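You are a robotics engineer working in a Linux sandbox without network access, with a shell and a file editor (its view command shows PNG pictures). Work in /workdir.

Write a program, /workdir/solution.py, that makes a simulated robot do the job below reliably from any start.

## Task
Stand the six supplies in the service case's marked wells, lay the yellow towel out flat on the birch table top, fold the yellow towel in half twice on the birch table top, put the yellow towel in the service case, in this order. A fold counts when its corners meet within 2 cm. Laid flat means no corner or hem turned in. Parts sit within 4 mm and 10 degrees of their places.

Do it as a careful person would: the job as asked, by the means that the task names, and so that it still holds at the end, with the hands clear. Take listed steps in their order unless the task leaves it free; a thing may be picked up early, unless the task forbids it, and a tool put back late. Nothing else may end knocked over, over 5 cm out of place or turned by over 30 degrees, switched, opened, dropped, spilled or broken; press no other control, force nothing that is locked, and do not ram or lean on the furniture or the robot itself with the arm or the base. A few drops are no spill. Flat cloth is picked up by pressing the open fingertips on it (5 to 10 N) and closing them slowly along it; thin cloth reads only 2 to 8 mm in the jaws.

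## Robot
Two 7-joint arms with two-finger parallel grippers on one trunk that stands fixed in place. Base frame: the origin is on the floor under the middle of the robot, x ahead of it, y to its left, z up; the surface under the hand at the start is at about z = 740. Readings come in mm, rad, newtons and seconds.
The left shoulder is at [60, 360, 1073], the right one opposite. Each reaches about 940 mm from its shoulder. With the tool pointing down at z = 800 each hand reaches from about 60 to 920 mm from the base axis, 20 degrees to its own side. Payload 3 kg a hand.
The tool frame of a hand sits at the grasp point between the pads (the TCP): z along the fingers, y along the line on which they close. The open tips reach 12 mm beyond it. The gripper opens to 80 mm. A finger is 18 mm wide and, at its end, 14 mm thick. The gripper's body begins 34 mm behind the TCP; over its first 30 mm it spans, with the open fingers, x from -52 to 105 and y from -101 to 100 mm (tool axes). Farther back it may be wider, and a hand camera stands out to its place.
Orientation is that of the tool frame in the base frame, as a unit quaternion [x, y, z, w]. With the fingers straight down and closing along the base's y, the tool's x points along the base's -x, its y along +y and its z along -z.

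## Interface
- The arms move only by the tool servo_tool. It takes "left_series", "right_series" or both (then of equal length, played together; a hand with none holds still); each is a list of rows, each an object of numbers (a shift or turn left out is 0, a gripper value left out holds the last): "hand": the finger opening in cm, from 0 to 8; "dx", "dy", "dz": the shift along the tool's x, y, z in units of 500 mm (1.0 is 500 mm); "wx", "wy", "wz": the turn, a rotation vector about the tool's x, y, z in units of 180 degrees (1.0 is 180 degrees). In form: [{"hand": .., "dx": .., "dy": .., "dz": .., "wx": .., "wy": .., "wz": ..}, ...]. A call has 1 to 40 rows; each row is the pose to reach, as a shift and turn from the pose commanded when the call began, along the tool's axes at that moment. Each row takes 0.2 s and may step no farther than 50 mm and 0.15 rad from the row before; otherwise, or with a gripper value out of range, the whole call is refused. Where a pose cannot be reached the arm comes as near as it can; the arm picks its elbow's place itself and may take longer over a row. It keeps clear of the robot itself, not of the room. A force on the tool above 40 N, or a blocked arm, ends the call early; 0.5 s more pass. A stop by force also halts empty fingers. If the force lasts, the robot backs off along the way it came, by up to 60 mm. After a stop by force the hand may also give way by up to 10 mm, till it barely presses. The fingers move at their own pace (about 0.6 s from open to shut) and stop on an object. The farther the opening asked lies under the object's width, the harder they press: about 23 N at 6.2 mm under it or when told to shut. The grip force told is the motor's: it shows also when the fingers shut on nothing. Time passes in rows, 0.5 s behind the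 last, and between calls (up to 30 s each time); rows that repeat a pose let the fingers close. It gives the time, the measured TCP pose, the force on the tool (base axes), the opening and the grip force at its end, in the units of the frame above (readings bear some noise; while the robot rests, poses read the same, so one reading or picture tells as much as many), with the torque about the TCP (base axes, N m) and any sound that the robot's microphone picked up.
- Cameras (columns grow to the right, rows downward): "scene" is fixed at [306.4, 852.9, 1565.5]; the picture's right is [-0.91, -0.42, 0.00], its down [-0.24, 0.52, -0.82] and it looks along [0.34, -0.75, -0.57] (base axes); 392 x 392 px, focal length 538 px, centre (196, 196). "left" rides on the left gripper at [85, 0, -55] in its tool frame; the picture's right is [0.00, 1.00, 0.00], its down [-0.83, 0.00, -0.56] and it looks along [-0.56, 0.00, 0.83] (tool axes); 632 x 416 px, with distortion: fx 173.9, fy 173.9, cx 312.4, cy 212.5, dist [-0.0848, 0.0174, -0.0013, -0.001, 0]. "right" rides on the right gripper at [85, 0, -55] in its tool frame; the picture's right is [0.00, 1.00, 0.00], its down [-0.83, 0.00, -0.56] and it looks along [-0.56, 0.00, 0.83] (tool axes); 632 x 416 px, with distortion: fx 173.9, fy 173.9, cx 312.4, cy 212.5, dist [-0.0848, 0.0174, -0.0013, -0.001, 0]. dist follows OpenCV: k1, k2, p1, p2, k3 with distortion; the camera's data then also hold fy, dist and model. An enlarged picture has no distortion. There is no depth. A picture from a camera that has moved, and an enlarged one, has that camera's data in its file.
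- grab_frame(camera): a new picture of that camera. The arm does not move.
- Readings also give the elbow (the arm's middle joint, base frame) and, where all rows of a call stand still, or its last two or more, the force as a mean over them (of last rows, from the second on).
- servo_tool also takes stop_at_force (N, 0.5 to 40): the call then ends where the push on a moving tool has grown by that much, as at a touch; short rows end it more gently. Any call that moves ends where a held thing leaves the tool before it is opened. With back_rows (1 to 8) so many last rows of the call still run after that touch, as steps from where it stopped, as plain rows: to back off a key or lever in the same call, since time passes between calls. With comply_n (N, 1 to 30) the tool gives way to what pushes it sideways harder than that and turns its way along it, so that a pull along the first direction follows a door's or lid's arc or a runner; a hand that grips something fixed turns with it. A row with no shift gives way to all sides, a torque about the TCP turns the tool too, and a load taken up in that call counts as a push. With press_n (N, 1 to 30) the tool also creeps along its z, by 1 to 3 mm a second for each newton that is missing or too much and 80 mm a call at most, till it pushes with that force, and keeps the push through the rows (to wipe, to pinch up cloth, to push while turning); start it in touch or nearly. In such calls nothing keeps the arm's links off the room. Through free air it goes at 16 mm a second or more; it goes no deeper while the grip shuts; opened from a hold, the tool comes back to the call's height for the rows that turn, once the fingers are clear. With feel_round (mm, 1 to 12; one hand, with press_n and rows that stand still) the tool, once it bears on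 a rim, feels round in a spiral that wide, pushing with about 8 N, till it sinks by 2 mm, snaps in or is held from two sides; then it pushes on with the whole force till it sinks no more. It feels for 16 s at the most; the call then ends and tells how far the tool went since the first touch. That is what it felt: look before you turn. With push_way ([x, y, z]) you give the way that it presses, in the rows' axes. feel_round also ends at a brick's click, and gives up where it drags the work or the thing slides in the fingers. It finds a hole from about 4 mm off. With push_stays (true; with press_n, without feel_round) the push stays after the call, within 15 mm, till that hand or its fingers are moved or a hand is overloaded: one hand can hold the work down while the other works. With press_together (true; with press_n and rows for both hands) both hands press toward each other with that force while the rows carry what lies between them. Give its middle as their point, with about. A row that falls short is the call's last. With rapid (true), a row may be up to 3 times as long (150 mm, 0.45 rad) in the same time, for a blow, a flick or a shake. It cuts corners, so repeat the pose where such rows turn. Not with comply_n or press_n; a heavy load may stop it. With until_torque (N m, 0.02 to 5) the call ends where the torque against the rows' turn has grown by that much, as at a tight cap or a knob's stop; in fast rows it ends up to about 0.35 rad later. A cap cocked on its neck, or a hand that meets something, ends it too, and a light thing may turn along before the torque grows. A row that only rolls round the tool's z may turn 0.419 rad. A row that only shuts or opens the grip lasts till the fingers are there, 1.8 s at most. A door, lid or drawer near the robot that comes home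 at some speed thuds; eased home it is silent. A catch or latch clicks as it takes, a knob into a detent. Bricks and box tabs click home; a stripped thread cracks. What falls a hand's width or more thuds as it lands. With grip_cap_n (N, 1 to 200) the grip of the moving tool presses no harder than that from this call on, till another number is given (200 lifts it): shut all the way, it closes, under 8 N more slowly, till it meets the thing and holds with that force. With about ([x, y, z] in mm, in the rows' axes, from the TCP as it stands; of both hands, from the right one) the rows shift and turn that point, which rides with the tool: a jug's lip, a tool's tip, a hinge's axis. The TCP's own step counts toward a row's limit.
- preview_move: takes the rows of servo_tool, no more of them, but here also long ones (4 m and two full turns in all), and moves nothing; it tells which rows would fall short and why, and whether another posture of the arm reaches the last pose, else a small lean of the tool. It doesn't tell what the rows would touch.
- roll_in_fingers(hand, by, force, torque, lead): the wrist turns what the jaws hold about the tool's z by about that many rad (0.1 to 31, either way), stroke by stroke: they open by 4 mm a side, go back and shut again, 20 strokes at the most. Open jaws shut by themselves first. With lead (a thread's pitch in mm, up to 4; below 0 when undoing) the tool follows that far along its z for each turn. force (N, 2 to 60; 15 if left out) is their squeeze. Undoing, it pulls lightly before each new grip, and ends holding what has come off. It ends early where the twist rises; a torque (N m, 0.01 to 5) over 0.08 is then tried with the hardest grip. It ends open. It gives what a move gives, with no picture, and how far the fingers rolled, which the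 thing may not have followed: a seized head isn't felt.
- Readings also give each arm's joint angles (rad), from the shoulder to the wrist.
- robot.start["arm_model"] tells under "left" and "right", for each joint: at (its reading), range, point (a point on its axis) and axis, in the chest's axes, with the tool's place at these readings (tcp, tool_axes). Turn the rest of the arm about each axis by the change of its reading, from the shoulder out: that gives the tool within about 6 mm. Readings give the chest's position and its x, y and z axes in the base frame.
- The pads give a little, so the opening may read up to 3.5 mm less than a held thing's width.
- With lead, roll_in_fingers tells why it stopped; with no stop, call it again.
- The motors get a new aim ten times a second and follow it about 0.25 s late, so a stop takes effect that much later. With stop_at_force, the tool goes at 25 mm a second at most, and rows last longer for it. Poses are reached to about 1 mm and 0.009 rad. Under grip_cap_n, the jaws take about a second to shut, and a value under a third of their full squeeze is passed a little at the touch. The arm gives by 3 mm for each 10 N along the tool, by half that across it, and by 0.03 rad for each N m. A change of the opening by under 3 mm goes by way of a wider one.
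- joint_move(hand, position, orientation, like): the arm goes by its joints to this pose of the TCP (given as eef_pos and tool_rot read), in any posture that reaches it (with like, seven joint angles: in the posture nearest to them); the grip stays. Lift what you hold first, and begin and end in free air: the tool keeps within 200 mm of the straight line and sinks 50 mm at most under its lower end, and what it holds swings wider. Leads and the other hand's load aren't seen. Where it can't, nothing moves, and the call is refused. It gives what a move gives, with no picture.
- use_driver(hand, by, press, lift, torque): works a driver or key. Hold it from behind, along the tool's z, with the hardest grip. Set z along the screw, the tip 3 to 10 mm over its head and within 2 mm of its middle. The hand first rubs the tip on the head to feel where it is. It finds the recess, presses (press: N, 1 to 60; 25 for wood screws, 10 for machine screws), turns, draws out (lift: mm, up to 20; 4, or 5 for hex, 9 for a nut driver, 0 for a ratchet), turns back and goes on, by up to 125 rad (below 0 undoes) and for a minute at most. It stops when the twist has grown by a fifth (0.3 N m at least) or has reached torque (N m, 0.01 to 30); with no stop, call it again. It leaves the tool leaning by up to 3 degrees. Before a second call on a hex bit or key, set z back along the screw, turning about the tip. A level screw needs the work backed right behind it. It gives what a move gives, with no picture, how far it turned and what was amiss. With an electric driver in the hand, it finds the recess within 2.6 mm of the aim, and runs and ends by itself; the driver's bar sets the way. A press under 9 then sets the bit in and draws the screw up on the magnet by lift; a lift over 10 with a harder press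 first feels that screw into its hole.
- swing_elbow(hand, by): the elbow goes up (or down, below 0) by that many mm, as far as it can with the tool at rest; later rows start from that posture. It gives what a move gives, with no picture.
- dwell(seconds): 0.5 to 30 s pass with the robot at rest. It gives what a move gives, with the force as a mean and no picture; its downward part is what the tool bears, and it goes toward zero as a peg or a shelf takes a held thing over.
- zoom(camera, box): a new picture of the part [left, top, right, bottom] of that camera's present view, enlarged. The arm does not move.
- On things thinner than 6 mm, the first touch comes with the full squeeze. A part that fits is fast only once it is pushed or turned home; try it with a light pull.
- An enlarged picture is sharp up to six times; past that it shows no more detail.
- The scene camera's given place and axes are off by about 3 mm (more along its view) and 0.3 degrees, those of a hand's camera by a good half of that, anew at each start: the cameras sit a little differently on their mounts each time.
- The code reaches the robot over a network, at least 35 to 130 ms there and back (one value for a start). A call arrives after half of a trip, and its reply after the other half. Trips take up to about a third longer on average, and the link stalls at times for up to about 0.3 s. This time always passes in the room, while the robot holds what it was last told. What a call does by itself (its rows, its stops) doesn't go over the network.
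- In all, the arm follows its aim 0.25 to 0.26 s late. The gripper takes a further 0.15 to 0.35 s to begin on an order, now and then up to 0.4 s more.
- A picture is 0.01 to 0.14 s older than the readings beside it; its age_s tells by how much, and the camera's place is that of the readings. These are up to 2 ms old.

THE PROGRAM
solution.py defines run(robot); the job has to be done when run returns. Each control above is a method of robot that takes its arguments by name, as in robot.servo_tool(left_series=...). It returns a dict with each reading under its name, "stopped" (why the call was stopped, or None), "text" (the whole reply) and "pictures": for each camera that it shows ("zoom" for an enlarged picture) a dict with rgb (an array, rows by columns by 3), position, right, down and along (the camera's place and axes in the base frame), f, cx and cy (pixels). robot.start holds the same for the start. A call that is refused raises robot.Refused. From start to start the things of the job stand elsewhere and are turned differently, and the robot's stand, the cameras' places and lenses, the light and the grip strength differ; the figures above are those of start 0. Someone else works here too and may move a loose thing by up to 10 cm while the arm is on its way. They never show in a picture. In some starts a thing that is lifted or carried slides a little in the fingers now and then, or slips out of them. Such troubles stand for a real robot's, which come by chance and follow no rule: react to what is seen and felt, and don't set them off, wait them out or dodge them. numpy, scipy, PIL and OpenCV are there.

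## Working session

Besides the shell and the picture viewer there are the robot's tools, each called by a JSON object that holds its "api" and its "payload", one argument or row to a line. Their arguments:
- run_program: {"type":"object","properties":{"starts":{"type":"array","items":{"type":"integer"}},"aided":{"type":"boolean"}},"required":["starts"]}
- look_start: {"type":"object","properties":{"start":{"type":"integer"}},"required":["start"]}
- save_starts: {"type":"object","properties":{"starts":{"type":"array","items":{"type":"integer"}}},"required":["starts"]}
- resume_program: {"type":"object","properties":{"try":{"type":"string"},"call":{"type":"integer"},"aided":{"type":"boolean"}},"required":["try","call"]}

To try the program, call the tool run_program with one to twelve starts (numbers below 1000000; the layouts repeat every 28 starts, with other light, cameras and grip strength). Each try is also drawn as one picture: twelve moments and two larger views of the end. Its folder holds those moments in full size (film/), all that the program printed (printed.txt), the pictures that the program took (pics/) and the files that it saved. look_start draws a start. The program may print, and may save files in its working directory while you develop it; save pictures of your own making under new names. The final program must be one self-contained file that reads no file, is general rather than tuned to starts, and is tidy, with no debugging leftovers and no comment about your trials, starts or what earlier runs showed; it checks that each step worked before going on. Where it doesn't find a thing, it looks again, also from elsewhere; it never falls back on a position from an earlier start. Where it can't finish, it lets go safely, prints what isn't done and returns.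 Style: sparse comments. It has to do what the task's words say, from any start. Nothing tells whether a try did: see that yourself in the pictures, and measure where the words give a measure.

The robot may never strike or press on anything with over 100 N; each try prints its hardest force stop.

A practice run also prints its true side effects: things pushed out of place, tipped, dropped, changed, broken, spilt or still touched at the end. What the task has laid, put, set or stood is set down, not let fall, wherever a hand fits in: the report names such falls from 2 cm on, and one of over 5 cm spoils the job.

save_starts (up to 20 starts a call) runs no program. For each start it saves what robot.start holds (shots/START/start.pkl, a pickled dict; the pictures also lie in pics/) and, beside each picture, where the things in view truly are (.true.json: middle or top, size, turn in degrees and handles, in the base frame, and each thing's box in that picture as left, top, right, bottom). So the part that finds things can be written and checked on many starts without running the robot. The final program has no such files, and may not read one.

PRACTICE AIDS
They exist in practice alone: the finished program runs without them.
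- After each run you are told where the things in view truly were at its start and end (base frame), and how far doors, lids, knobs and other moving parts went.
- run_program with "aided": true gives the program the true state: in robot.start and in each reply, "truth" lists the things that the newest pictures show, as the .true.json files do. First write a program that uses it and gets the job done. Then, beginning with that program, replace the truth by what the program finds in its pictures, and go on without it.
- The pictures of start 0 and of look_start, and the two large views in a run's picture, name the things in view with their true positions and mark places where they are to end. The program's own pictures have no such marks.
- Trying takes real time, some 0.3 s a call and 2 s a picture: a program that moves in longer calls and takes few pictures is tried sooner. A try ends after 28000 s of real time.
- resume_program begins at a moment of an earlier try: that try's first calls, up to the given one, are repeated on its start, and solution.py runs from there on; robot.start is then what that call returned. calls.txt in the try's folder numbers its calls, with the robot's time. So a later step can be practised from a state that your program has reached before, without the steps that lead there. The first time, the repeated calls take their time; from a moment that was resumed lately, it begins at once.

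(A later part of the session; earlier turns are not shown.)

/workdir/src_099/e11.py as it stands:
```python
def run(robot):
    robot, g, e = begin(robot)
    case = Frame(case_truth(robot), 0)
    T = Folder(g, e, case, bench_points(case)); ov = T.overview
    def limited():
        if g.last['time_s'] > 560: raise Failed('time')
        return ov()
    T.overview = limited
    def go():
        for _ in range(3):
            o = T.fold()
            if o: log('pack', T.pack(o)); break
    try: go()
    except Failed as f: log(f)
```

```bash
cd /workdir && cat src/g_fold.py src/h_main.py
```

```text
def strip(outline):
    """The middle of the halved towel, the heading from its hems to its fold, and its width."""
    spine, hems = outline.side(vec(1, 0)).tip, outline.side(vec(-1, 0)).tip
    return (spine + hems) / 2, heading(spine - hems), norm(spine - hems)


class Folder(Towel):
    def straddle(self, poses):
        """Brings the open hands down to their poses, one after the other."""
        for hand in sorted(HANDS, key=lambda h: poses[h][0][0] + 40 * SIDE[h]):
            p, r, gap = poses[hand]
            if norm(self.rig.at(hand) - p) > 70:
                self.hover(hand, p + 60 * UP + 25 * r[:, 0], r, gap)
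                self.rig.move(hand, p + 45 * UP, r, gap)
            self.rig.move(hand, p, r, gap, step=20)
        return all(norm(self.rig.at(h) - poses[h][0]) < 5 for h in HANDS)

    def comb(self, end, lean):
        """Lifts the ridge and draws the hanging halves in over the table's edge, so that their hems trail."""
        centre, half, turn = self.span()
        y, leans = min(self.case(0, 10)[1], 0), (lean, lean)

        def pose(x, z, tilt=0):
            return bar(vec(self.edge + x, y), CLOTH + z, half, 0, tilt, leans=leans)

        log(' grip', [self.rig.gap(h) for h in HANDS]); rel(self.rig)
        self.where = vec(self.edge + end - 55, y)
        return (self.holds() and self.both(bar(centre, CLOTH + 190, half, turn, leans=leans), step=20)
                and self.both(bar(vec(self.edge + 160, centre[1]), CLOTH + 190, half, leans=leans), pose(160, 190),
                              pose(-26, 180, -28), step=25, hold=5)
                and not rel(self.rig, ' hang')
                and self.both(pose(-26, 76, -28), pose(84, 36, -15), pose(end, 6), step=12) and self.holds()
                and not rel(self.rig, ' land'))

    def halve(self, outline):
        """Pinches up both ends of the middle line and lets the halves hang from it."""
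        rig, sides = self.rig, {h: outline.side(vec(0, SIDE[h])) for h in HANDS}
        if not self.straddle({h: (vec(s.tip + 16 * s.inward, CLOTH + 6), ori(heading(s.inward)), 48) for h, s in sides.items()}):
            return False
        for force in (6, 7, 9):
            empty = [h for h in HANDS if not self.grips(h)]
            if empty and all(self.descend(h, vec(rig.aim[h][0][:2], CLOTH), rig.aim[h][1], 48) for h in empty if force > 6):
                self.pinch(empty, 48, force)
        if not self.comb(205, 0):
            return False
        return self.both(*[{h: (rig.aim[h][0] + by, None, 30) for h in HANDS}
                           for by in ((0, 0, 0), (0, 0, 0), (42, 0, 3), (42, 0, 60))], step=10)

    def crease(self, outline):
        """Pinches the middle of the first fold and smooths it out again, so that both layers will buckle there."""
        middle, line, width = strip(outline)
        self.rig.park("left")
        self.hover("right", vec(middle + width / 2 * toward(line), CLOTH + 50), ori(line), 48)
        for inset, force in ((7, 7), (4, 8), (10, 9)):
            if self.descend("right", vec(middle + (width / 2 - inset) * toward(line), CLOTH + 2), ori(line), 48):
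                both = self.pinch(["right"], 48, force) and self.rig.gap("right") > 2.7
                self.touch(["right"], 5, 44)
                if both:
                    break
        self.rig.shift("right", 50 * UP, step=20)

    def push(self, outline, by):
        """Slides the strip's halves toward each other, so that a ridge rises at the crease, or apart again."""
        rig, (middle, line, _) = self.rig, strip(outline)
        start, end = (bar(middle - 10 * toward(line), CLOTH + 5, half, line, gap=80, leans=(16, 16)) for half in (104, 104 - by))
        if self.straddle(start) and self.bear(HANDS, 7):
            rig.go({h: (vec(p[:2], rig.aim[h][0][2]), None, None) for h, (p, _, _) in end.items()}, step=2, hold=2)
            log('  pushed', [rig.force(h) for h in HANDS])

    def take_ridge(self, outline):
        """Grips both ends of the ridge, the way round that brings the flatter corner out on top."""
        middle, line, width = strip(outline)
        turn = line - 90 * SIDE[self.flatter]
        if not self.straddle(bar(middle + toward(line), CLOTH + 2.5, width / 2 - 13, turn, gap=32, leans=(13, 13))):
            return False
        closeup(self.rig, [OTHER[self.flatter]])
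        self.rig.go({h: (None, None, 0) for h in HANDS})
        log(' ridge', [self.rig.gap(h) for h in HANDS]); closeup(self.rig, [OTHER[self.flatter]])
        return all(2.7 < self.rig.gap(h) < 10 for h in HANDS)

    def quarter(self, outline):
        for _ in range(7):
            if outline.size()[1] > TOWEL - 10:
                self.crease(outline)
                self.push(outline, 16)
            elif self.take_ridge(outline):
                return self.comb(200, 13)
            else:
                self.release(32)
                self.push(outline, -17)
            self.release(32)
            outline = self.overview()
            if not self.folded(outline, 300, 25, 0.9):
                break
        return False

    def line_up(self, outline, place, facing):
        """Slides the folded towel there under the open fingertips, and turns the side that faces this way to the case."""
        rig, hand = self.rig, "left" if place[1] > 20 else "right"
        rig.park(OTHER[hand])
        self.hover(hand, vec(outline.middle, CLOTH + 40), ori(heading(-outline.side(facing).inward)), 80)
        rig.move(hand, vec(outline.middle, CLOTH + 6), step=15)
        slid = self.bear([hand], 5) and not rig.move(hand, vec(place, rig.aim[hand][0][2]), ori(self.case.yaw), step=8, turn=0.07)
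        self.where = rig.at(hand)[:2]
        return slid

    def take_folded(self, outline, depth):
        """At the corner where both folds meet, one fingertip pins the layers and the other pushes them up against it."""
        rig, spine = self.rig, outline.side(vec(1, 0))
        line = heading(-spine.inward)
        tip, r = spine.tip + (spine.worth / 2 - 17) * toward(line + 90), ori(line - 90, 0, -3)
        sweep = [(vec(tip + (depth - gap / 2) * spine.inward, CLOTH + 6), r, gap) for gap in np.linspace(depth + 12, 0, 16)]
        rig.park("right")
        self.hover("left", sweep[0][0] + 50 * UP, r, depth + 12)
        rig.move("left", *sweep[0], step=15)
        if not self.bear(["left"], 5):
            return False
        sunk = (rig.aim["left"][0] - sweep[0][0])[2]
        rig.play({"left": [(p + sunk * UP, r, gap) for p, r, gap in sweep + sweep[-1:] * 3]})
        state(rig, ' taken', 'left')
        return 2.5 < rig.gap("left") < 20

    def draw_in(self):
        """Draws the towel slantwise over the case's near wall, which keeps it square, and lets its corner down."""
        rig, way, line = self.rig, [], self.case.yaw + 23
        leans = [ori(line - 90, lean) for lean in (-16, -8, 0, 10, 20)]
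        r = next((r for r in leans if in_reach("left", vec(self.case(50, 12), RIM), r)), leans[-1])
        for back, z in ((222, 58), (135, 58), (65, 50), (0, 24)):
            p = vec(self.case(50, 12) - back * toward(line), FLOOR + z)
            while clearance(p, r, 26, self.obstacles) < 5:
                p += UP
            way.append((p, r, None))
        self.where = self.case(0, -43)
        if not rig.path({"left": way}, step=8):
            state(rig, ' in', 'left')
            rig.play({"left": [(p + (gap / 2 - 4) * vec(toward(line), 0), r, gap) for gap in (8, 12, 16, 20, 24, 24, 24)]})

    def folded(self, outline, length, slack, fill):
        """Layers that do not meet make the outline too large or leave gaps at its corners."""
        size = outline.size()
        log(' folded?', size.round(1), round(outline.area / size.prod(), 3), pairs(self.rig))
        return (abs(size - [159, length]) < slack).all() and outline.area > fill * size.prod()

    def fold(self):
        """Spreads the towel and folds it twice; False if a fold went wrong."""
        outline = self.spread()
        self.tail, self.layered = vec(-1.5, -1.5 * SIDE[self.flatter]), True
        for step, opening, length in ((self.halve, 30, 317), (self.quarter, 24, 159)):
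            done = step(outline)
            self.release(opening)
            outline = self.overview()
            if not (self.folded(outline, length, 12, 0.93) and done):
                return False
        return True

    def pack(self):
        place, ready = self.case(-220, -138), self.flatter == "left"
        self.tail = vec(-1.5, -1.5)
        for depth in (42, 42, 42, 45, 48, 52, 56):
            outline = self.overview()
            local = self.case.local(outline.points)
            if not self.folded(outline, 159, 14, 0.925):
                break
            if local[:, 0].max() > -104:
                return abs(local - [0, -43]).max() < 113
            if not ready or norm(outline.middle - place) > 14:
                ready = self.line_up(outline, place, toward(0 if ready else -90)) or ready
            elif self.take_folded(outline, depth):
                self.draw_in()
            self.release(24)
        return False

def calibrate(rig, eyes):
    waiting = HANDS
    for x, y in ((350, 200), (380, 130), (350, 330), (420, 450)):
        spots = {h: vec(x, y * SIDE[h], TABLE + 110) for h in waiting}
        rig.path({h: rig.arc(h, p, ori(0, -10), 80) + [(p, None, None)] for h, p in spots.items()})
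        waiting = [h for h in waiting if not eyes.calibrate(h)]
        if not waiting:
            break


def clear_hands(rig):
    """Sets down what a hand still holds, then takes both hands out of the way."""
    for hand in HANDS:
        if rig.gap(hand) > 0.7 and rig.last[hand + "_grasp_force"] > 5:
            rig.move(hand, vec(rig.at(hand)[:2], CLOTH + 10), step=5, stop_at_force=4)
            rig.move(hand, gap=rig.gap(hand) + 12)
    for hand in HANDS:
        rig.park(hand)


def run(robot):
    rig = Rig(robot)
    eyes = Eyes(rig)
    undone = ["standing the supplies in their wells", "laying the towel flat, folding it twice and putting it in the case"]
    try:
        calibrate(rig, eyes)
        supplies = Supplies(rig, eyes)
        supplies.locate_case()
        supplies.stow()
        del undone[0]
        towel = Folder(rig, eyes, supplies.case, supplies.obstacles(None))
        for _ in range(6):
            if towel.fold():
                supplies.stow()
                towel.case, towel.obstacles = supplies.case, supplies.obstacles(None)
                if towel.pack():
                    break
        else:
            raise Failed("the towel did not stay neatly folded")
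        print("Done: the supplies stand in their wells and the folded towel lies in the case.")
    except (Failed, robot.Refused) as trouble:
        print(f"Not done: {'; '.join(undone)} ({trouble}).")
    clear_hands(rig)
```

```bash
cd /workdir && cat src/f_towel.py
```

```text
CLOTH = TABLE + TIP + 1.7
Pinch = namedtuple("Pinch", "place axes opening swing")


def bar(centre, z, half, turn=0.0, tilt=0.0, gap=None, yaws=(90, 90), leans=(0, 0)):
    """Both hands on a line that is turned from the y axis; yaws and leans point their fingers toward each other."""
    swing = Rot.from_rotvec(-np.radians(tilt) * vec(toward(turn + 90), 0)).as_matrix()
    return {h: (vec(centre + SIDE[h] * half * toward(turn + 90), z), swing @ ori(turn - SIDE[h] * yaw, lean), gap)
            for h, yaw, lean in zip(HANDS, yaws, leans)}


def table_edge(eyes):
    """How far ahead the light table top begins."""
    view = eyes.look_from("right", vec(420, -100, TABLE + 380), 0, vec(300, -100, TABLE), 180)
    places = grid(vec(300, -100), 150, 2)
    light = np.median(view.read(np.float32(view.rgb[..., 0]), lifted(places, TABLE)), 1)
    return places[np.gradient(light).argmax(), 0, 0]


class Towel:
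    def __init__(self, rig, eyes, case, obstacles):
        self.rig, self.eyes, self.case, self.obstacles = rig, eyes, case, obstacles
        self.edge, y = table_edge(eyes), case(0, -338)[1]
        log('edge', self.edge, case(-375, 0)[0])
        self.zone = vec(max(492 - 45 * ramp(-y, 290, 390), self.edge + 195), y)
        self.where = case(-30, -330)
        self.swing = dict.fromkeys(HANDS, 0)
        self.tail = toward(125)
        self.tried = []
        self.layered = False
        self.flatter = "left"
        self.dice = np.random.default_rng(0)

    def overview(self):
        for spot in [self.where, self.zone] + [self.case(p) for p in ((-230, -100), (0, -60), (120, -330), (-230, 200))]:
            for _ in range(3):
                hand = "left" if spot[1] > 100 else "right"
                eye = vec(max(spot[0], 380), spot[1], TABLE + 400)
                outline = Outline(self.eyes.look_from(hand, eye, 0, vec(spot, TABLE), 280))
                if outline.area < 6000:
                    break
                moved, spot = norm(outline.middle - spot), outline.middle
                if outline.whole and moved + outline.radius < 220:
                    self.where = spot
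                    outline = Outline(self.eyes.look(hand, vec(spot, TABLE), outline.radius + 15))
                    note(self.rig, outline)
                    return outline
        raise Failed("the towel was not found")

    def both(self, *poses, **options):
        self.rig.path({h: [pose[h] for pose in poses] for h in HANDS}, **options)
        return all(norm(self.rig.at(h) - poses[-1][h][0]) < 12 for h in HANDS)

    def grips(self, hand):
        return 0.7 < self.rig.gap(hand) < 25

    def holds(self):
        return all(self.grips(h) for h in HANDS)

    def span(self):
        left, right = self.rig.aim["left"][0], self.rig.aim["right"][0]
        return (left + right)[:2] / 2, norm(left - right) / 2, wrap(heading(left - right) - 90)

    def press(self, hands, force, gap=None, hold=0):
        down = (-UP @ self.rig.aim[hands[0]][1]).tolist()
        options = {"push_way": down} if len(hands) == 1 and down[2] < 0.99 else {}
        return self.rig.go({h: (None, None, gap) for h in hands}, hold=hold, press_n=force, **options)

    def touch(self, hands, force, gap=None):
        return any(not self.press(hands, force, gap, hold=4) for _ in range(3))

    def bear(self, hands, force):
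        """Sinks the fingertips in short steps till each hand rests on the cloth with about this force."""
        rig = self.rig
        for _ in range(8):
            missing = {h: force - rig.force(h)[2] for h in hands}
            if max(map(abs, missing.values())) < 1.5:
                break
            rig.go({h: (rig.aim[h][0] - np.clip(0.36 * m, -3, 3) * UP, None, None) for h, m in missing.items()}, hold=2)
        log('  bear', [(rig.at(h)[2], rig.force(h)[2]) for h in hands])
        return all(rig.force(h)[2] > force / 3 and rig.at(h)[2] < CLOTH + 25 for h in hands)

    def descend(self, hand, p, r, opening):
        self.rig.path({hand: [(None, None, opening), (p + 50 * UP, r, opening), (p + 7 * UP, r, opening)]}, step=25)
        return norm(self.rig.at(hand) - p - 7 * UP) < 8

    def pinch(self, hands, opening, force):
        for _ in range(3):
            if self.touch(hands, force, opening) and not self.press(hands, force, 0):
                for h in hands: log(' pinch', h, force, angles(self.rig.aim[h][1]).round(), self.rig.at(h).round(), self.rig.gap(h))
                return all(self.grips(h) for h in hands)
        return False

    def graze(self, hand, pose):
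        """Shuts the fingers ever lower over the cloth till they catch its top layer."""
        for z in (11, 8.5, 6, 4, 2):
            self.rig.path({hand: [(pose.place + 22 * UP, pose.axes, None), (None, None, pose.opening),
                                  (pose.place + z * UP, None, None)]}, step=15, hold=1)
            self.rig.move(hand, gap=0)
            if self.grips(hand):
                log(' pinch', hand, f'0.{z:02.0f}', [], self.rig.gap(hand))
                return True
        return False

    def fits(self, hand, p, r, gap):
        return (p[0] > self.edge + 45 and in_reach(hand, p, r) and in_reach(hand, p + 110 * UP, r)
                and clearance(p, r, gap, self.obstacles) > 4)

    def in_case(self, p):
        return (abs(self.case.local(p)) < [100, 145]).all()

    def hover(self, hand, p, r, gap):
        """Goes to a pose over the towel, staying low if the hand is there already."""
        low = self.case.local(self.rig.at(hand))[1] < -150
        self.rig.travel(hand, p, r, gap, height=CLOTH + (100 if low or stretch(hand, vec(p[:2], CRUISE), r) > 707 else 200))

    def corner_pose(self, hand, hold):
        """Where and how a hand can pinch behind a corner, and how far it is swung from the corner's line; or None."""
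        options = itertools.product((48, 60, 75) if self.layered else (36, 46, 58), (0, 22, -22, 45, -45), (0, 10, -10, 19, -20, -30))
        for depth, swing, lean in sorted(options, key=lambda o: 4 * o[0] + abs(o[1]) + abs(o[2])):
            line = heading(hold.inward)
            p = vec(hold.tip + depth * hold.inward - 17 * np.sin(np.radians(2 * swing)) * toward(line + 90), CLOTH + abs(lean) / 9)
            p += 9 * UP * self.in_case(p)
            if self.fits(hand, p, ori(line + swing, lean), 56):
                return Pinch(p, ori(line + swing, lean), 56, swing)
        return None

    def hem_pose(self, hand, hold, along, outline):
        """At a square corner, a pinch whose ridge runs along the hem leaves the towel its full width."""
        across = toward(heading(along) + 90)
        across = across * np.sign(across @ hold.inward)
        run, depth = ((outline.points - hold.tip) @ np.c_[along, across]).T
        rim = [run[abs(depth - d) < 4].min(initial=99) for d in (10, 39, 68)]
        for lean in (0, 10, 19, -12, -24) if max(rim) < 32 else ():
            p = vec(hold.tip + 39 * across + max(rim[0] + 14, rim[1] + 12, rim[2] + 4) * along, CLOTH + abs(lean) / 9)
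            if self.fits(hand, p, ori(heading(along), lean), 48):
                return Pinch(p, ori(heading(along), lean), 48, None)
        return None

    def take(self, hand, hold, outline, along=None, lightest=6):
        """Looks at a corner again from close by and pinches it; with no force, only its top layer."""
        def plan():
            return (along is not None and self.hem_pose(hand, hold, outline.hem(hold.tip, along), outline)
                    or self.corner_pose(hand, hold))

        pose = plan()
        for force in ((0, 4, 8, 10) if self.layered or not lightest else (lightest, 8, 10)) * bool(pose):
            self.hover(hand, pose.place + 110 * UP, pose.axes, 80)
            outline = Outline(self.eyes.look(hand, vec(hold.tip, TABLE), 125))
            outline.points = outline.points[norm(outline.points - hold.tip) < 95]
            if len(outline.points) < 60:
                break
            hold = outline.farthest(-hold.inward)
            log('  seen', hold.tip.round(), off(self.rig, hold.tip))
            pose = plan() if force < 10 else self.corner_pose(hand, hold)
            if not pose or not self.descend(hand, pose.place + 15 * UP * (not force), pose.axes, pose.opening):
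                break
            self.swing[hand] = pose.swing
            if self.pinch([hand], pose.opening, force) if force else self.graze(hand, pose):
                return True
        return False

    def release(self, opening):
        """Opens the hands, but only low over the table."""
        rig = self.rig
        aloft = [h for h in HANDS if self.grips(h) and rig.at(h)[2] > CLOTH + 45]
        if aloft:
            inward = vec(self.edge + 150 - np.mean([rig.at(h)[0] for h in aloft]), 0, 0)
            spots = {h: rig.aim[h][0] + inward for h in aloft}
            rig.path({h: [(p, ori(angles(rig.aim[h][1])[0], 7), None), (vec(p[:2], CLOTH + 20), None, None)]
                      for h, p in spots.items()}, step=20)
        low = [h for h in HANDS if rig.at(h)[2] < CLOTH + 100]
        if low:
            rig.go({h: (None, None, max(opening, rig.gap(h))) for h in low}, hold=1)
            rig.go({h: (rig.aim[h][0] + 50 * UP, None, None) for h in low}, step=20)
        if len(low) == 2 and self.span()[1] < 125:
            apart = vec(70 * toward(self.span()[2] + 90), 0)
            rig.go({h: (rig.aim[h][0] + SIDE[h] * apart + 90 * UP, None, None) for h in low})

    def draw_out(self, outline):
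        """One hand hangs the towel out by a corner and trails it; the other takes its far end and is returned."""
        rig, x = self.rig, self.edge + 180
        options = [(c.worth + (c.tip @ self.tail + norm(c.tip - outline.points.mean(0))) / 55 + self.dice.normal(0, 0.15), (hand, c))
                   for hand in HANDS for c in outline.corners() if self.corner_pose(hand, c)]
        if not options:
            raise Failed("the towel lies out of reach")
        first, hold = first_choice(options)[1]
        second, side = OTHER[first], SIDE[first]
        rig.park(second)
        if not self.take(first, hold, outline, None, 0):
            self.tail = toward(heading(self.tail) + 110)
            return None
        r = ori(self.swing[first] / 2 - 80 * side, 15)
        rig.move(first, vec(rig.at(first)[:2], CLOTH + (330 if self.in_case(rig.at(first)) else 110)), step=20)
        rig.path({first: rig.arc(first, vec(x, -190 * side, CLOTH + 420), r, height=0)}, step=25, hold=5)
        rig.move(first, vec(x, 240 * side, CLOTH + 15), r, step=25)
        eye, spot = vec(x, -190 * side, TABLE + 380), vec(x, -110 * side, TABLE)
        outline = Outline(self.eyes.look_from(second, eye, 0, spot, 200, alone=False))
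        note(rig, outline)
        self.where, self.tail = vec(x, 80 * side), vec(0, -side)
        hold = outline.point(self.tail)
        ready = self.grips(first) and outline.area > 3000 and hold.tip[1] * side < -40
        return second if ready and self.take(second, hold, outline, toward(heading(hold.inward) + 42 * side)) else None

    def take_heap(self, outline):
        """Held by opposite corners, the towel is trailed as a triangle; one hand then changes over to its tip."""
        rig, keeper = self.rig, self.draw_out(outline)
        if not keeper:
            return None
        free = OTHER[keeper]
        side = SIDE[free]
        yaws = [125 if self.swing[h] is None else 90 for h in HANDS]
        half = self.tauten(vec(self.edge + 160, 55 * side), 125, 200, yaws)
        if not self.holds() or half < 150:
            return -1 if self.holds() else None
        course = [(-22, 260, -35), (-22, 90, -30), (85, 70, -20), (215, 25, 0)]
        poses = [bar(vec(self.edge + x, 55 * side), CLOTH + z, half - 10, 0, tilt, yaws=yaws) for x, z, tilt in course]
        if not (self.both(poses[0], step=20, hold=4) and self.both(*poses[1:], step=18)):
            return None
        rig.move(free, gap=62, hold=1)
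        rig.go({free: (rig.aim[free][0] + 70 * UP, None, None), keeper: (None, ori(angles(rig.aim[keeper][1])[0], 14), None)}, step=20)
        eye, spot = vec(self.edge + 80, 200 * side, TABLE + 330), vec(self.edge + 120, 40 * side, TABLE)
        self.where, self.tail = vec(self.edge + 180, 55 * side), np.zeros(2)
        for last in (False, True):
            outline = Outline(self.eyes.look_from(free, eye, -45 * side, spot, 180, alone=False))
            note(rig, outline)
            hold = outline.point(unit([-1, -0.25 * side]))
            overhang = self.edge + 32 - hold.tip[0]
            if last or overhang < 0:
                break
            rig.shift(keeper, vec(0, -side * min(40 + 1.8 * overhang, 150), 0), step=15)
        ready = self.grips(keeper) and outline.area > 3000
        return -1 if ready and self.take(free, hold, outline, unit(rig.at(keeper)[:2] - hold.tip), 5) else None

    def best_hem(self, outline):
        """The side that is most like a whole hem, and not one that has just been tried."""
        corners, options, nearly_flat = outline.vertices(), [], outline.area > 0.95 * TOWEL ** 2
        for a, b in zip(corners, corners[1:] + corners[:1]):
            length, along = norm(a.tip - b.tip), unit(b.tip - a.tip)
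            worth = np.clip([a.worth, b.worth], 0, 0.7).sum() - max(abs(length - TOWEL) - 8, 0) / 40
            for way, holds in ((-1, {"left": a, "right": b}), (1, {"left": b, "right": a})):
                turn = wrap(heading(holds["left"].tip - holds["right"].tip) - 90)
                if -108 < turn < 38 and 215 < length < 340 and all(self.corner_pose(h, holds[h]) for h in HANDS):
                    bonus = 0.5 * (way > 0 if worth > 1.1 else turn < -55) + 1.3 * (way > 0 and nearly_flat)
                    bonus -= (1 + nearly_flat) * sum(along @ t > 0.8 for t in self.tried)
                    options.append((worth + bonus + self.dice.normal(0, 0.05), (holds, way, turn, along)))
        log('  options', [(round(float(o[0]), 1), o[1][1], round(o[1][2])) for o in options])
        return first_choice(options)

    def take_hem(self, outline, holds, way, turn, along):
        log(' hem', way, round(turn), round(norm(holds['left'].tip - holds['right'].tip)))
        first, second = HANDS if turn > 15 else HANDS[::-1]
        self.tried.append(along)
        self.rig.park(second)
        if not self.take(first, holds[first], outline, toward(turn - 90 * SIDE[first])):
            return None
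        p, r = self.rig.aim[first]
        if angles(r)[1] < -5:
            for slack in (0, 20, 40, 60):
                pose = p + vec(slack * toward(turn - 90 * SIDE[first]), 8), ori(angles(r)[0])
                if in_reach(first, *pose) and clearance(*pose, 0, self.obstacles) > 3:
                    self.rig.move(first, *pose, step=12)
                    break
        return way if self.take(second, holds[second], outline, toward(turn - 90 * SIDE[second])) else None

    def tauten(self, home, least, most, yaws=(90, 90)):
        """Lifts the towel to hang over home and draws the hands apart till it pulls; gives half their distance."""
        centre, half, turn = self.span()
        half = np.clip(half - 15, least, most - 28)
        self.rig.go({h: (vec(self.rig.at(h)[:2], CLOTH + 85), None, None) for h in HANDS}, step=20)
        self.both(*[bar(centre + t * (home - centre), CLOTH + 85 + 235 * t ** 1.3, half, (1 - t) * turn, yaws=yaws)
                    for t in (0.3, 0.6, 1)], step=30, hold=3)
        self.both(bar(home, CLOTH + 320, most, yaws=yaws), step=1.5, stop_at_force=3)
        log(' taut', round(2 * self.span()[1]), self.rig.gap('left'), self.rig.gap('right'), list(self.swing.values())); rel(self.rig)
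        return max(self.span()[1] - 2, least)

    def lay(self, way):
        """Trails the towel by a taut hem, toward the robot (-1) or in over the table's edge (1)."""
        rig, (middle, y) = self.rig, self.zone
        half = self.tauten(vec(430, max(y, -300)), 108, 158)
        if not self.holds():
            return
        gathered = [h for h in HANDS if self.swing[h] is not None]
        yaws = [90 + ramp(half, 95, 125) * np.clip(40 * way - SIDE[h] * self.swing[h], -55, 55) if h in gathered else 90
                for h in HANDS]

        def pose(x, z, tilt, aside=0, lean=6 * ramp(-y * way, 300, 380)):
            return bar(vec(x, y + aside + 0.7 * max(146 - half, 0)), CLOTH + z, half, 0, tilt, yaws=yaws, leans=(lean, 0))

        def reached(limit, *rest):
            return next((x for x in np.linspace(limit, 450, 50) if all(in_reach(h, *p[:2]) for h, p in pose(x, *rest).items())), 450)

        end = reached(middle + 117 * way, 50, -7 * way)
        if way < 0:
            lean, drop = 22 * ramp(-y, 150, 330), 290 if gathered else 262
            start = reached(self.edge + 550, drop, 35, -20, lean)
            course = [(start - 30, 310, 35, -20, lean), (start, drop, 35, -20, lean), (start - 100, drop - 40, 30, -20, lean)]
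        else:
            start, aside = self.edge - 18, max(-340 - y, 0)
            course = [(start, 320, -35, aside), (start, 190, -35, aside), (start + 70, 180, -30), (start + 160, 170, -25)]
        if (self.both(pose(*course[0]), step=20, hold=4)
                and self.both(*[pose(*c) for c in course[1:]], pose(end - 38 * way, 42, 22 * way), step=16, hold=2)
                and self.both(pose(end - 48 * way, 14, 20 * way), pose(end - 52 * way, 6, -7 * way), step=6)):
            self.land(way, pose(end, 0, 0))
            self.where, self.tail, self.tried = vec(end - 117 * way, y), np.zeros(2), [vec(0, way)]

    def land(self, way, level):
        """The leading fingers open with the strip beyond the ridge and pull out the slack; then all four iron the ridge."""
        rig = self.rig
        self.touch(HANDS, 5)
        self.touch(HANDS, 5, 52)
        for _ in range(3):
            if not rig.go({h: (vec(p[:2] + [0, 5 * SIDE[h]], rig.aim[h][0][2]), None, None) for h, (p, _, _) in level.items()},
                          step=6, press_n=3):
                break
        rig.go({h: (vec(rig.aim[h][0][:2], CLOTH + 1), level[h][1], None) for h in HANDS}, turn=0.04)
        self.touch(HANDS, 5)
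        self.touch(HANDS, 5, 76)

    def smooth(self, tip, inward):
        """One fingertip pins the cloth while the other sweeps outward from it, which turns out a curled corner or hem."""
        rig, pin = self.rig, tip + 70 * inward
        for span, lean, hand, flip in itertools.product((80, 68, 56), (0, -15, 15, -28), HANDS[::-1], (1, -1)):
            r = ori(heading(inward) - 90 * flip, lean, -1.2 * flip)
            stroke = [(vec(pin - (gap / 2 + 7) * inward, CLOTH + abs(lean) / 9), r, gap) for gap in range(8, span + 1, 6)]
            if all(self.fits(hand, *pose) for pose in (stroke[0], stroke[-1])):
                rig.park(OTHER[hand])
                self.hover(hand, stroke[0][0] + 25 * UP, r, 8)
                rig.move(hand, stroke[0][0] + 3 * UP, r, step=12)
                self.press([hand], 5, hold=3)
                sunk = (rig.aim[hand][0] - stroke[0][0])[2]
                rig.play({hand: [(p + (sunk + 0.008 * gap) * UP, r, gap) for p, r, gap in stroke + stroke[-1:] * 2]})
                log('  smooth', hand, lean, span, off(rig, tip), round(sunk, 1), rig.force(hand), rig.last[hand + '_moment'])
                rig.shift(hand, 30 * UP, step=15)
                return

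    def curls(self, outline):
        """How high each corner stands up from the table, from its shift when seen from elsewhere."""
        eye = vec(outline.middle + [0, 220], TABLE + 400)
        tips = np.array([c.tip for c in Outline(self.eyes.look_from("right", eye, 0, vec(outline.middle, TABLE), 200)).vertices()])
        heights = [2 * (c.tip - tips[norm(tips - c.tip).argmin()])[1] for c in outline.vertices()]
        log('  curls', [(off(self.rig, c.tip), round(z)) for c, z in zip(outline.vertices(), heights)])
        return np.array(heights)

    def spread(self):
        """Lays the towel out again and again till it lies flat; gives its outline."""
        smoothed, hopeful = False, True
        for turn in range(20):
            outline = self.overview()
            share, corners = outline.area / TOWEL ** 2, outline.vertices()
            faults = [c for c in corners if c.worth < 0.5] + list(outline.dents())
            shortest = min(norm(a.tip - b.tip) for a, b in zip(corners, corners[1:] + corners[:1]))
            log('  worth', [(off(self.rig, c.tip), round(float(c.worth), 1)) for c in corners], len(faults), round(shortest))
            if not faults and share > 0.97 - 0.001 * turn and shortest > 300 - 0.5 * turn:
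                heights = self.curls(outline)
                faults = [c for c, z in zip(corners, heights) if z > 16 and not smoothed]
                if not faults:
                    _, y = min((z, c.tip[1]) for c, z in zip(corners, heights) if c.tip[0] < outline.middle[0])
                    self.flatter = "left" if y > outline.middle[1] else "right"
                    return outline
            if faults and share > 0.92 and not smoothed:
                for tip, inward, _ in faults:
                    self.smooth(tip, inward)
                smoothed = True
                continue
            if turn:
                self.layered = not hopeful and share < 0.53 and not (self.layered and turn % 3 == 0)
            worth, hem = self.best_hem(outline)
            smoothed, hopeful = False, hem and share > 0.52 and worth > (-0.6 if share > 0.7 else 0.6)
            way = self.take_hem(outline, *hem) if hopeful else self.take_heap(outline)
            if way:
                self.lay(way)
            self.release(62)
        raise Failed("the towel would not lie flat")
```

```bash
cd /workdir && cat src/e_outline.py src/dbg.py src/e11.py src/e20.py src/e30.py
```

```text
TOWEL = 313.0
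Hold = namedtuple("Hold", "tip inward worth")


class Outline:
    """The rim of the largest yellow patch as it lies on the table: counter-clockwise, a point each millimetre."""

    def __init__(self, view, z=TABLE + 2):
        yellow = np.uint8(view.tint[..., 1] - view.tint[..., 0] > 0.55)
        rims = cv2.findContours(yellow, cv2.RETR_EXTERNAL, cv2.CHAIN_APPROX_NONE)[0]
        pixels = max(rims, key=cv2.contourArea, default=np.zeros((1, 1, 2)))[:, 0]
        self.whole = pixels.min() > 0 and (pixels.max(0) + 1 < yellow.shape[::-1]).all()
        rim = view.on_plane(ndimage.gaussian_filter1d(np.float32(pixels), 0.8, 0, mode="wrap"), z)[:, :2]
        run = np.cumsum(norm(rim - np.roll(rim, 1, 0)))
        self.points = np.column_stack([np.interp(np.arange(max(run[-1], 1)), run, c) for c in rim.T])
        self.area = cv2.contourArea(np.float32(self.points))
        self.middle = (self.points.min(0) + self.points.max(0)) / 2
        self.radius = abs(self.points - self.middle).max()

    def bend(self, span):
        """The rim's turn at each point in degrees, between chords of that length."""
        p = self.points @ [1, 1j]
        return np.degrees(np.angle((np.roll(p, -span) - p) * np.conj(p - np.roll(p, span))))

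    def corners(self):
        """Points that jut out; a true corner is sharp and keeps its right angle, where a fold is rounded."""
        fine, middle, wide = (self.bend(span) for span in (4, 12, 35))
        peaks = np.flatnonzero((middle > 20) & (middle == ndimage.maximum_filter1d(middle, 25, mode="wrap")))
        sharp = ndimage.maximum_filter1d(fine, 5, mode="wrap")
        worth = ramp(sharp, 25, 65) * ramp(abs(middle - 90), 50, 15) * ramp(abs(wide - 92), 60, 18)
        along = unit(np.roll(self.points, -35, 0) - np.roll(self.points, 35, 0))
        return [Hold(self.points[k], vec(-along[k, 1], along[k, 0]), worth[k]) for k in peaks]

    def farthest(self, outward):
        reach = self.points @ outward
        return Hold(self.points[reach > reach.max() - 1.5].mean(0) + 0.7 * outward, -outward, 1.0)

    def point(self, outward):
        """The corner that juts out farthest this way."""
        tip = self.farthest(outward).tip
        return Hold(tip, unit(self.points[norm(self.points - tip) < 55].mean(0) - tip), 1.0)

    def hem(self, tip, way):
        """The rim's direction from a corner, on the side that leads most nearly this way."""
        rim = np.roll(self.points, -norm(self.points - tip).argmin(), 0)
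        along = max(unit(rim[[55, -55]] - rim[[8, -8]]), key=lambda chord: chord @ way)
        return along if along @ way > 0.8 else way

    def polygon(self):
        """Indices of the three or four rim points that span the most area, counter-clockwise."""
        marks = np.unique((self.points @ toward(np.arange(0, 360, 15))).argmax(0))
        best = np.array(max(itertools.combinations(marks, min(4, len(marks))),
                            key=lambda four: cv2.contourArea(np.float32(self.points[list(four)]))))
        sides = unit(np.roll(self.points[best], -1, 0) - self.points[best])
        return best[(sides * np.roll(sides, 1, 0)).sum(1) < 0.85]

    def vertices(self):
        """The polygon's points; their worth tells how well the rim there shows a flat, square corner."""
        marks, near, wide = self.polygon(), ndimage.maximum_filter1d(self.bend(12), 7, mode="wrap"), self.bend(35)
        tips = self.points[marks]
        inward = unit(unit(np.roll(tips, 1, 0) - tips) + unit(np.roll(tips, -1, 0) - tips))
        worth = 1 - np.maximum(abs(near[marks] - 86) / 44, abs(wide[marks] - 88) / 32)
        return [Hold(*parts) for parts in zip(tips, inward, worth)]

    def dents(self):
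        """Where a side falls back from the line between its corners."""
        marks = self.polygon()
        for first, last in zip(marks, np.roll(marks, -1)):
            side = np.roll(self.points, -first, 0)[:(last - first) % len(self.points)]
            inward = toward(heading(side[-1] - side[0]) + 90)
            depth = (side - side[0]) @ inward
            if depth.max() > 15:
                yield Hold(side[depth.argmax()], inward, 0.0)

    def size(self):
        """Width and length of the smallest rectangle around it."""
        return np.sort(cv2.minAreaRect(np.float32(self.points))[1])

    def side(self, outward):
        """The middle of the side that faces this way."""
        tips = self.points[self.polygon()]
        along = max(unit(np.roll(tips, -1, 0) - tips), key=lambda a: vec(a[1], -a[0]) @ outward)
        inward = vec(-along[1], along[0])
        band = self.points[self.points @ inward < (self.points @ inward).min() + 35]
        run = band @ along
        half = (run.min() + run.max()) / 2
        return Hold(half * along + (band[abs(run - half) < 30] @ inward).mean() * inward, inward, np.ptp(run))



import time, pickle
_log = open('log.txt', 'w')
def log(*a): print(*a, file=_log, flush=True)
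def thing(rep, name):
    for t in rep.get('truth', []):
        if t['name'] == name: return t
def brief(g, h):
    r = g.last
    return f"t={r['time_s']} p={r[h+'_eef_pos']} F={g.force(h)} gap={r[h+'_finger_gap']} gf={r[h+'_grasp_force']} {(r['stopped'] or '')[:90]}"
def tws(g):
    t = thing(g.last, 'yellow towel')
    return t and f"own={[[int(a) for a in k] for k in t['own_corners']]} open={t['lies_open']} top={t['top_z']} " + str({k: v for k, v in t.items() if k not in ('name', 'centre', 'corners', 'own_corners', 'lies_open', 'top_z')} or '')
def own(g): return np.array(thing(g.last, 'yellow towel')['own_corners'])
class Spy:
    def __init__(s, robot):
        s._r = robot; s.start = robot.start; s.Refused = robot.Refused; s.n = 0; s.zooms = 0; s.all = {t['name']: t for t in robot.start.get('truth') or [] if 'centre' in t}; s.truth = robot.start.get('truth')
    def true(s, sup):
        return s.all.get({'air duster': 'air duster can', 'screen cleaner': 'screen cleaner bottle', 'swab tube': 'foam swab tube', 'thermal paste': 'thermal paste jar', 'fan oil': 'fan oil bottle', 'solder tube': 'solder coil tube'}[sup.name])
    def err(s, sup, p):
        t = s.true(sup)
        return None if t is None or p is None else (p[:2] - t['centre'][:2]).round(1).tolist()
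    def __getattr__(s, name):
        f = getattr(s._r, name)
        def call(**kw):
            try: rep = f(**kw)
            except s._r.Refused as e:
                log('   REFUSED', name, e); raise
            s.n += 1; s.zooms += name == 'zoom'
            s.truth = rep.get('truth') or s.truth
            for t in rep.get('truth') or []:
                if 'centre' in t: s.all[t['name']] = t
            if name not in ('zoom', 'grab_frame', 'preview_move'):
                extra = [l for l in rep['text'].split('\n') if l and not l.startswith(('left_', 'right_', 'chest', 'time_s', 'left joints', 'right joints', 'stops so far', 'hardest press'))]
                if extra: log(f'   [{s.n}]', ' | '.join(extra)[:330])
            return rep
        return call
def proj(c, P):
    Q = (np.atleast_2d(P) - c['position']) @ np.array([c['right'], c['down'], c['along']]).T
    x, y = Q[:, 0] / Q[:, 2], Q[:, 1] / Q[:, 2]
    return np.c_[x * c['f'] + c['cx'], y * c['f'] + c['cy']]
def peek(g, h, P, yaw=0, pitch=0, dist=170, half=45):
    R = ori(yaw, pitch)
    p = vec(P) - dist * R @ [-0.563, 0, 0.826] - R @ [85, 0, -55]
    g.move(h, p, R, 80)
    g.robot.zoom(camera=h, box=[int(312 - 1.5 * half), 212 - half, int(312 + 1.5 * half), 212 + half])
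def inhand(g, h, s):
    t = g.robot.true(s); p, r = g.pose(h); d = vec(t['centre']) - p; y = angles(r)[0]
    log('    inhand', round(d[:2] @ toward(y), 1), round(d[:2] @ toward(y + 90), 1), round(d[2], 1), 'tilt', t['tilt'], 'gap', g.gap(h))
def towel_truth(g): return g.robot.all['yellow towel']
def own(g): return np.array(towel_truth(g)['own_corners'])
def off(g, p):
    d = norm(own(g)[:, :2] - p[:2]); return f'c{d.argmin()}:{d.min():.0f}'
def tws(g):
    t = towel_truth(g)
    return f"own={[[int(a) for a in k] for k in t['own_corners']]} open={t['lies_open']} top={t['top_z']} ".replace(', ', ',') + str({k: v for k, v in t.items() if k not in ('name', 'centre', 'corners', 'own_corners', 'lies_open', 'top_z', 'box')} or '')
_notes = []
def note(g, o):
    _notes.append((g.robot.zooms, o.points, towel_truth(g))); pickle.dump(_notes, open('notes.pkl', 'wb'))
    log(f'view[{g.robot.n}] t={g.last["time_s"]} area={o.area / TOWEL ** 2:.3f}', tws(g))
def begin(robot):
    robot = Spy(robot)
    g = Rig(robot); e = Eyes(g)
    g.path({h: g.arc(h, vec(350, 200 * SIDE[h], 850), ori(0, -10), 80) + [(vec(350, 200 * SIDE[h], 850), None, None)] for h in HANDS})
    for h in HANDS: e.calibrate(h)
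    return robot, g, e
def case_truth(robot):
    t = [t for t in robot.start['truth'] if t['name'] == 'service case']
    return next((u['centre'] for u in t if 'centre' in u), None) or vec(t[0]['top'])[:2] + [0, 43]
def guarded(f, *a):
    import traceback
    try: return f(*a)
    except Exception: log(traceback.format_exc()[-500:])
def rel(g, tag=''):
    l, r = g.at('left'), g.at('right'); m = (l + r) / 2; u = unit(vec((l - r)[:2], 0)); K = own(g)
    Q = (K - m) @ np.array([np.cross(u, UP), u, UP]).T
    log('   rel' + tag, str(Q.round().astype(int).tolist()).replace(' ', ''), pairs(g))
def pairs(g):
    K = own(g); return 'pairs=' + str([int(round(norm(K[a] - K[b]))) for a, b in ((0, 1), (2, 3), (1, 2), (0, 3), (0, 2), (1, 3))]).replace(' ', '')
def resume(robot):
    robot = Spy(robot); pics = {}
    for c in ('left', 'right', 'scene'):
        rep = robot.grab_frame(camera=c); pics.update(rep['pictures'])
    robot.start = dict(robot.dwell(seconds=0.5), pictures=pics, truth=rep['truth'])
    g = Rig(robot); e = Eyes(g)
    key = tuple(round(float(a)) for a in pics['scene']['position'])
    if key in CAL:
        for h, v in zip(HANDS, CAL[key]): e.offset[h], e.cast[h] = vec(v[:3]), vec(v[3:])
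    else: log('no calibration', key)
    return robot, g, e, Frame(case_truth(robot), 0)
def closeup(g, hands=('right',)):
    for h in hands: g.robot.zoom(camera=h, box=[212, 195, 412, 330])
def folder(robot):
    robot, g, e, case = resume(robot)
    global table_edge
    table_edge = lambda eyes: case(-385, 0)[0]
    T = Folder(g, e, case, bench_points(case)); T.where = own(g)[:, :2].mean(0)
    return g, e, case, T
def state(g, tag, h): log(tag, g.at(h).round(), g.gap(h), str(own(g).astype(int).tolist()).replace(' ', ''), pairs(g))
def housed(case): return np.vstack([bench_points(case)] + [supply_points(s, vec(case(s.well), FLOOR), UP) for s in SUPPLIES])
def run(robot):
    robot, g, e = begin(robot)
    case = Frame(case_truth(robot), 0)
    T = Folder(g, e, case, housed(case)); bh = T.best_hem
    def limited(o):
        if g.last['time_s'] > 560: raise Failed('time')
        return bh(o)
    T.best_hem = limited
    def go():
        for _ in range(3):
            if T.fold() and T.pack(): log('PACKED'); break
    try: go()
    except Failed as f: log(f)
_run = run
def run(robot):
    robot = Spy(robot); guarded(_run, robot); log('END', robot.n)
def housed(case): return np.vstack([bench_points(case)] + [supply_points(s, vec(case(s.well), FLOOR), UP) for s in SUPPLIES])
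def run(robot):
    g, e, case, T = folder(robot); T.obstacles = housed(case)
    T.flatter = 'left' if own(g)[:, 1].mean() < towel_truth(g)['centre'][1] else 'right'; T.where = vec(towel_truth(g)['centre'][:2])
    guarded(lambda: log(T.pack(T.overview())))
```

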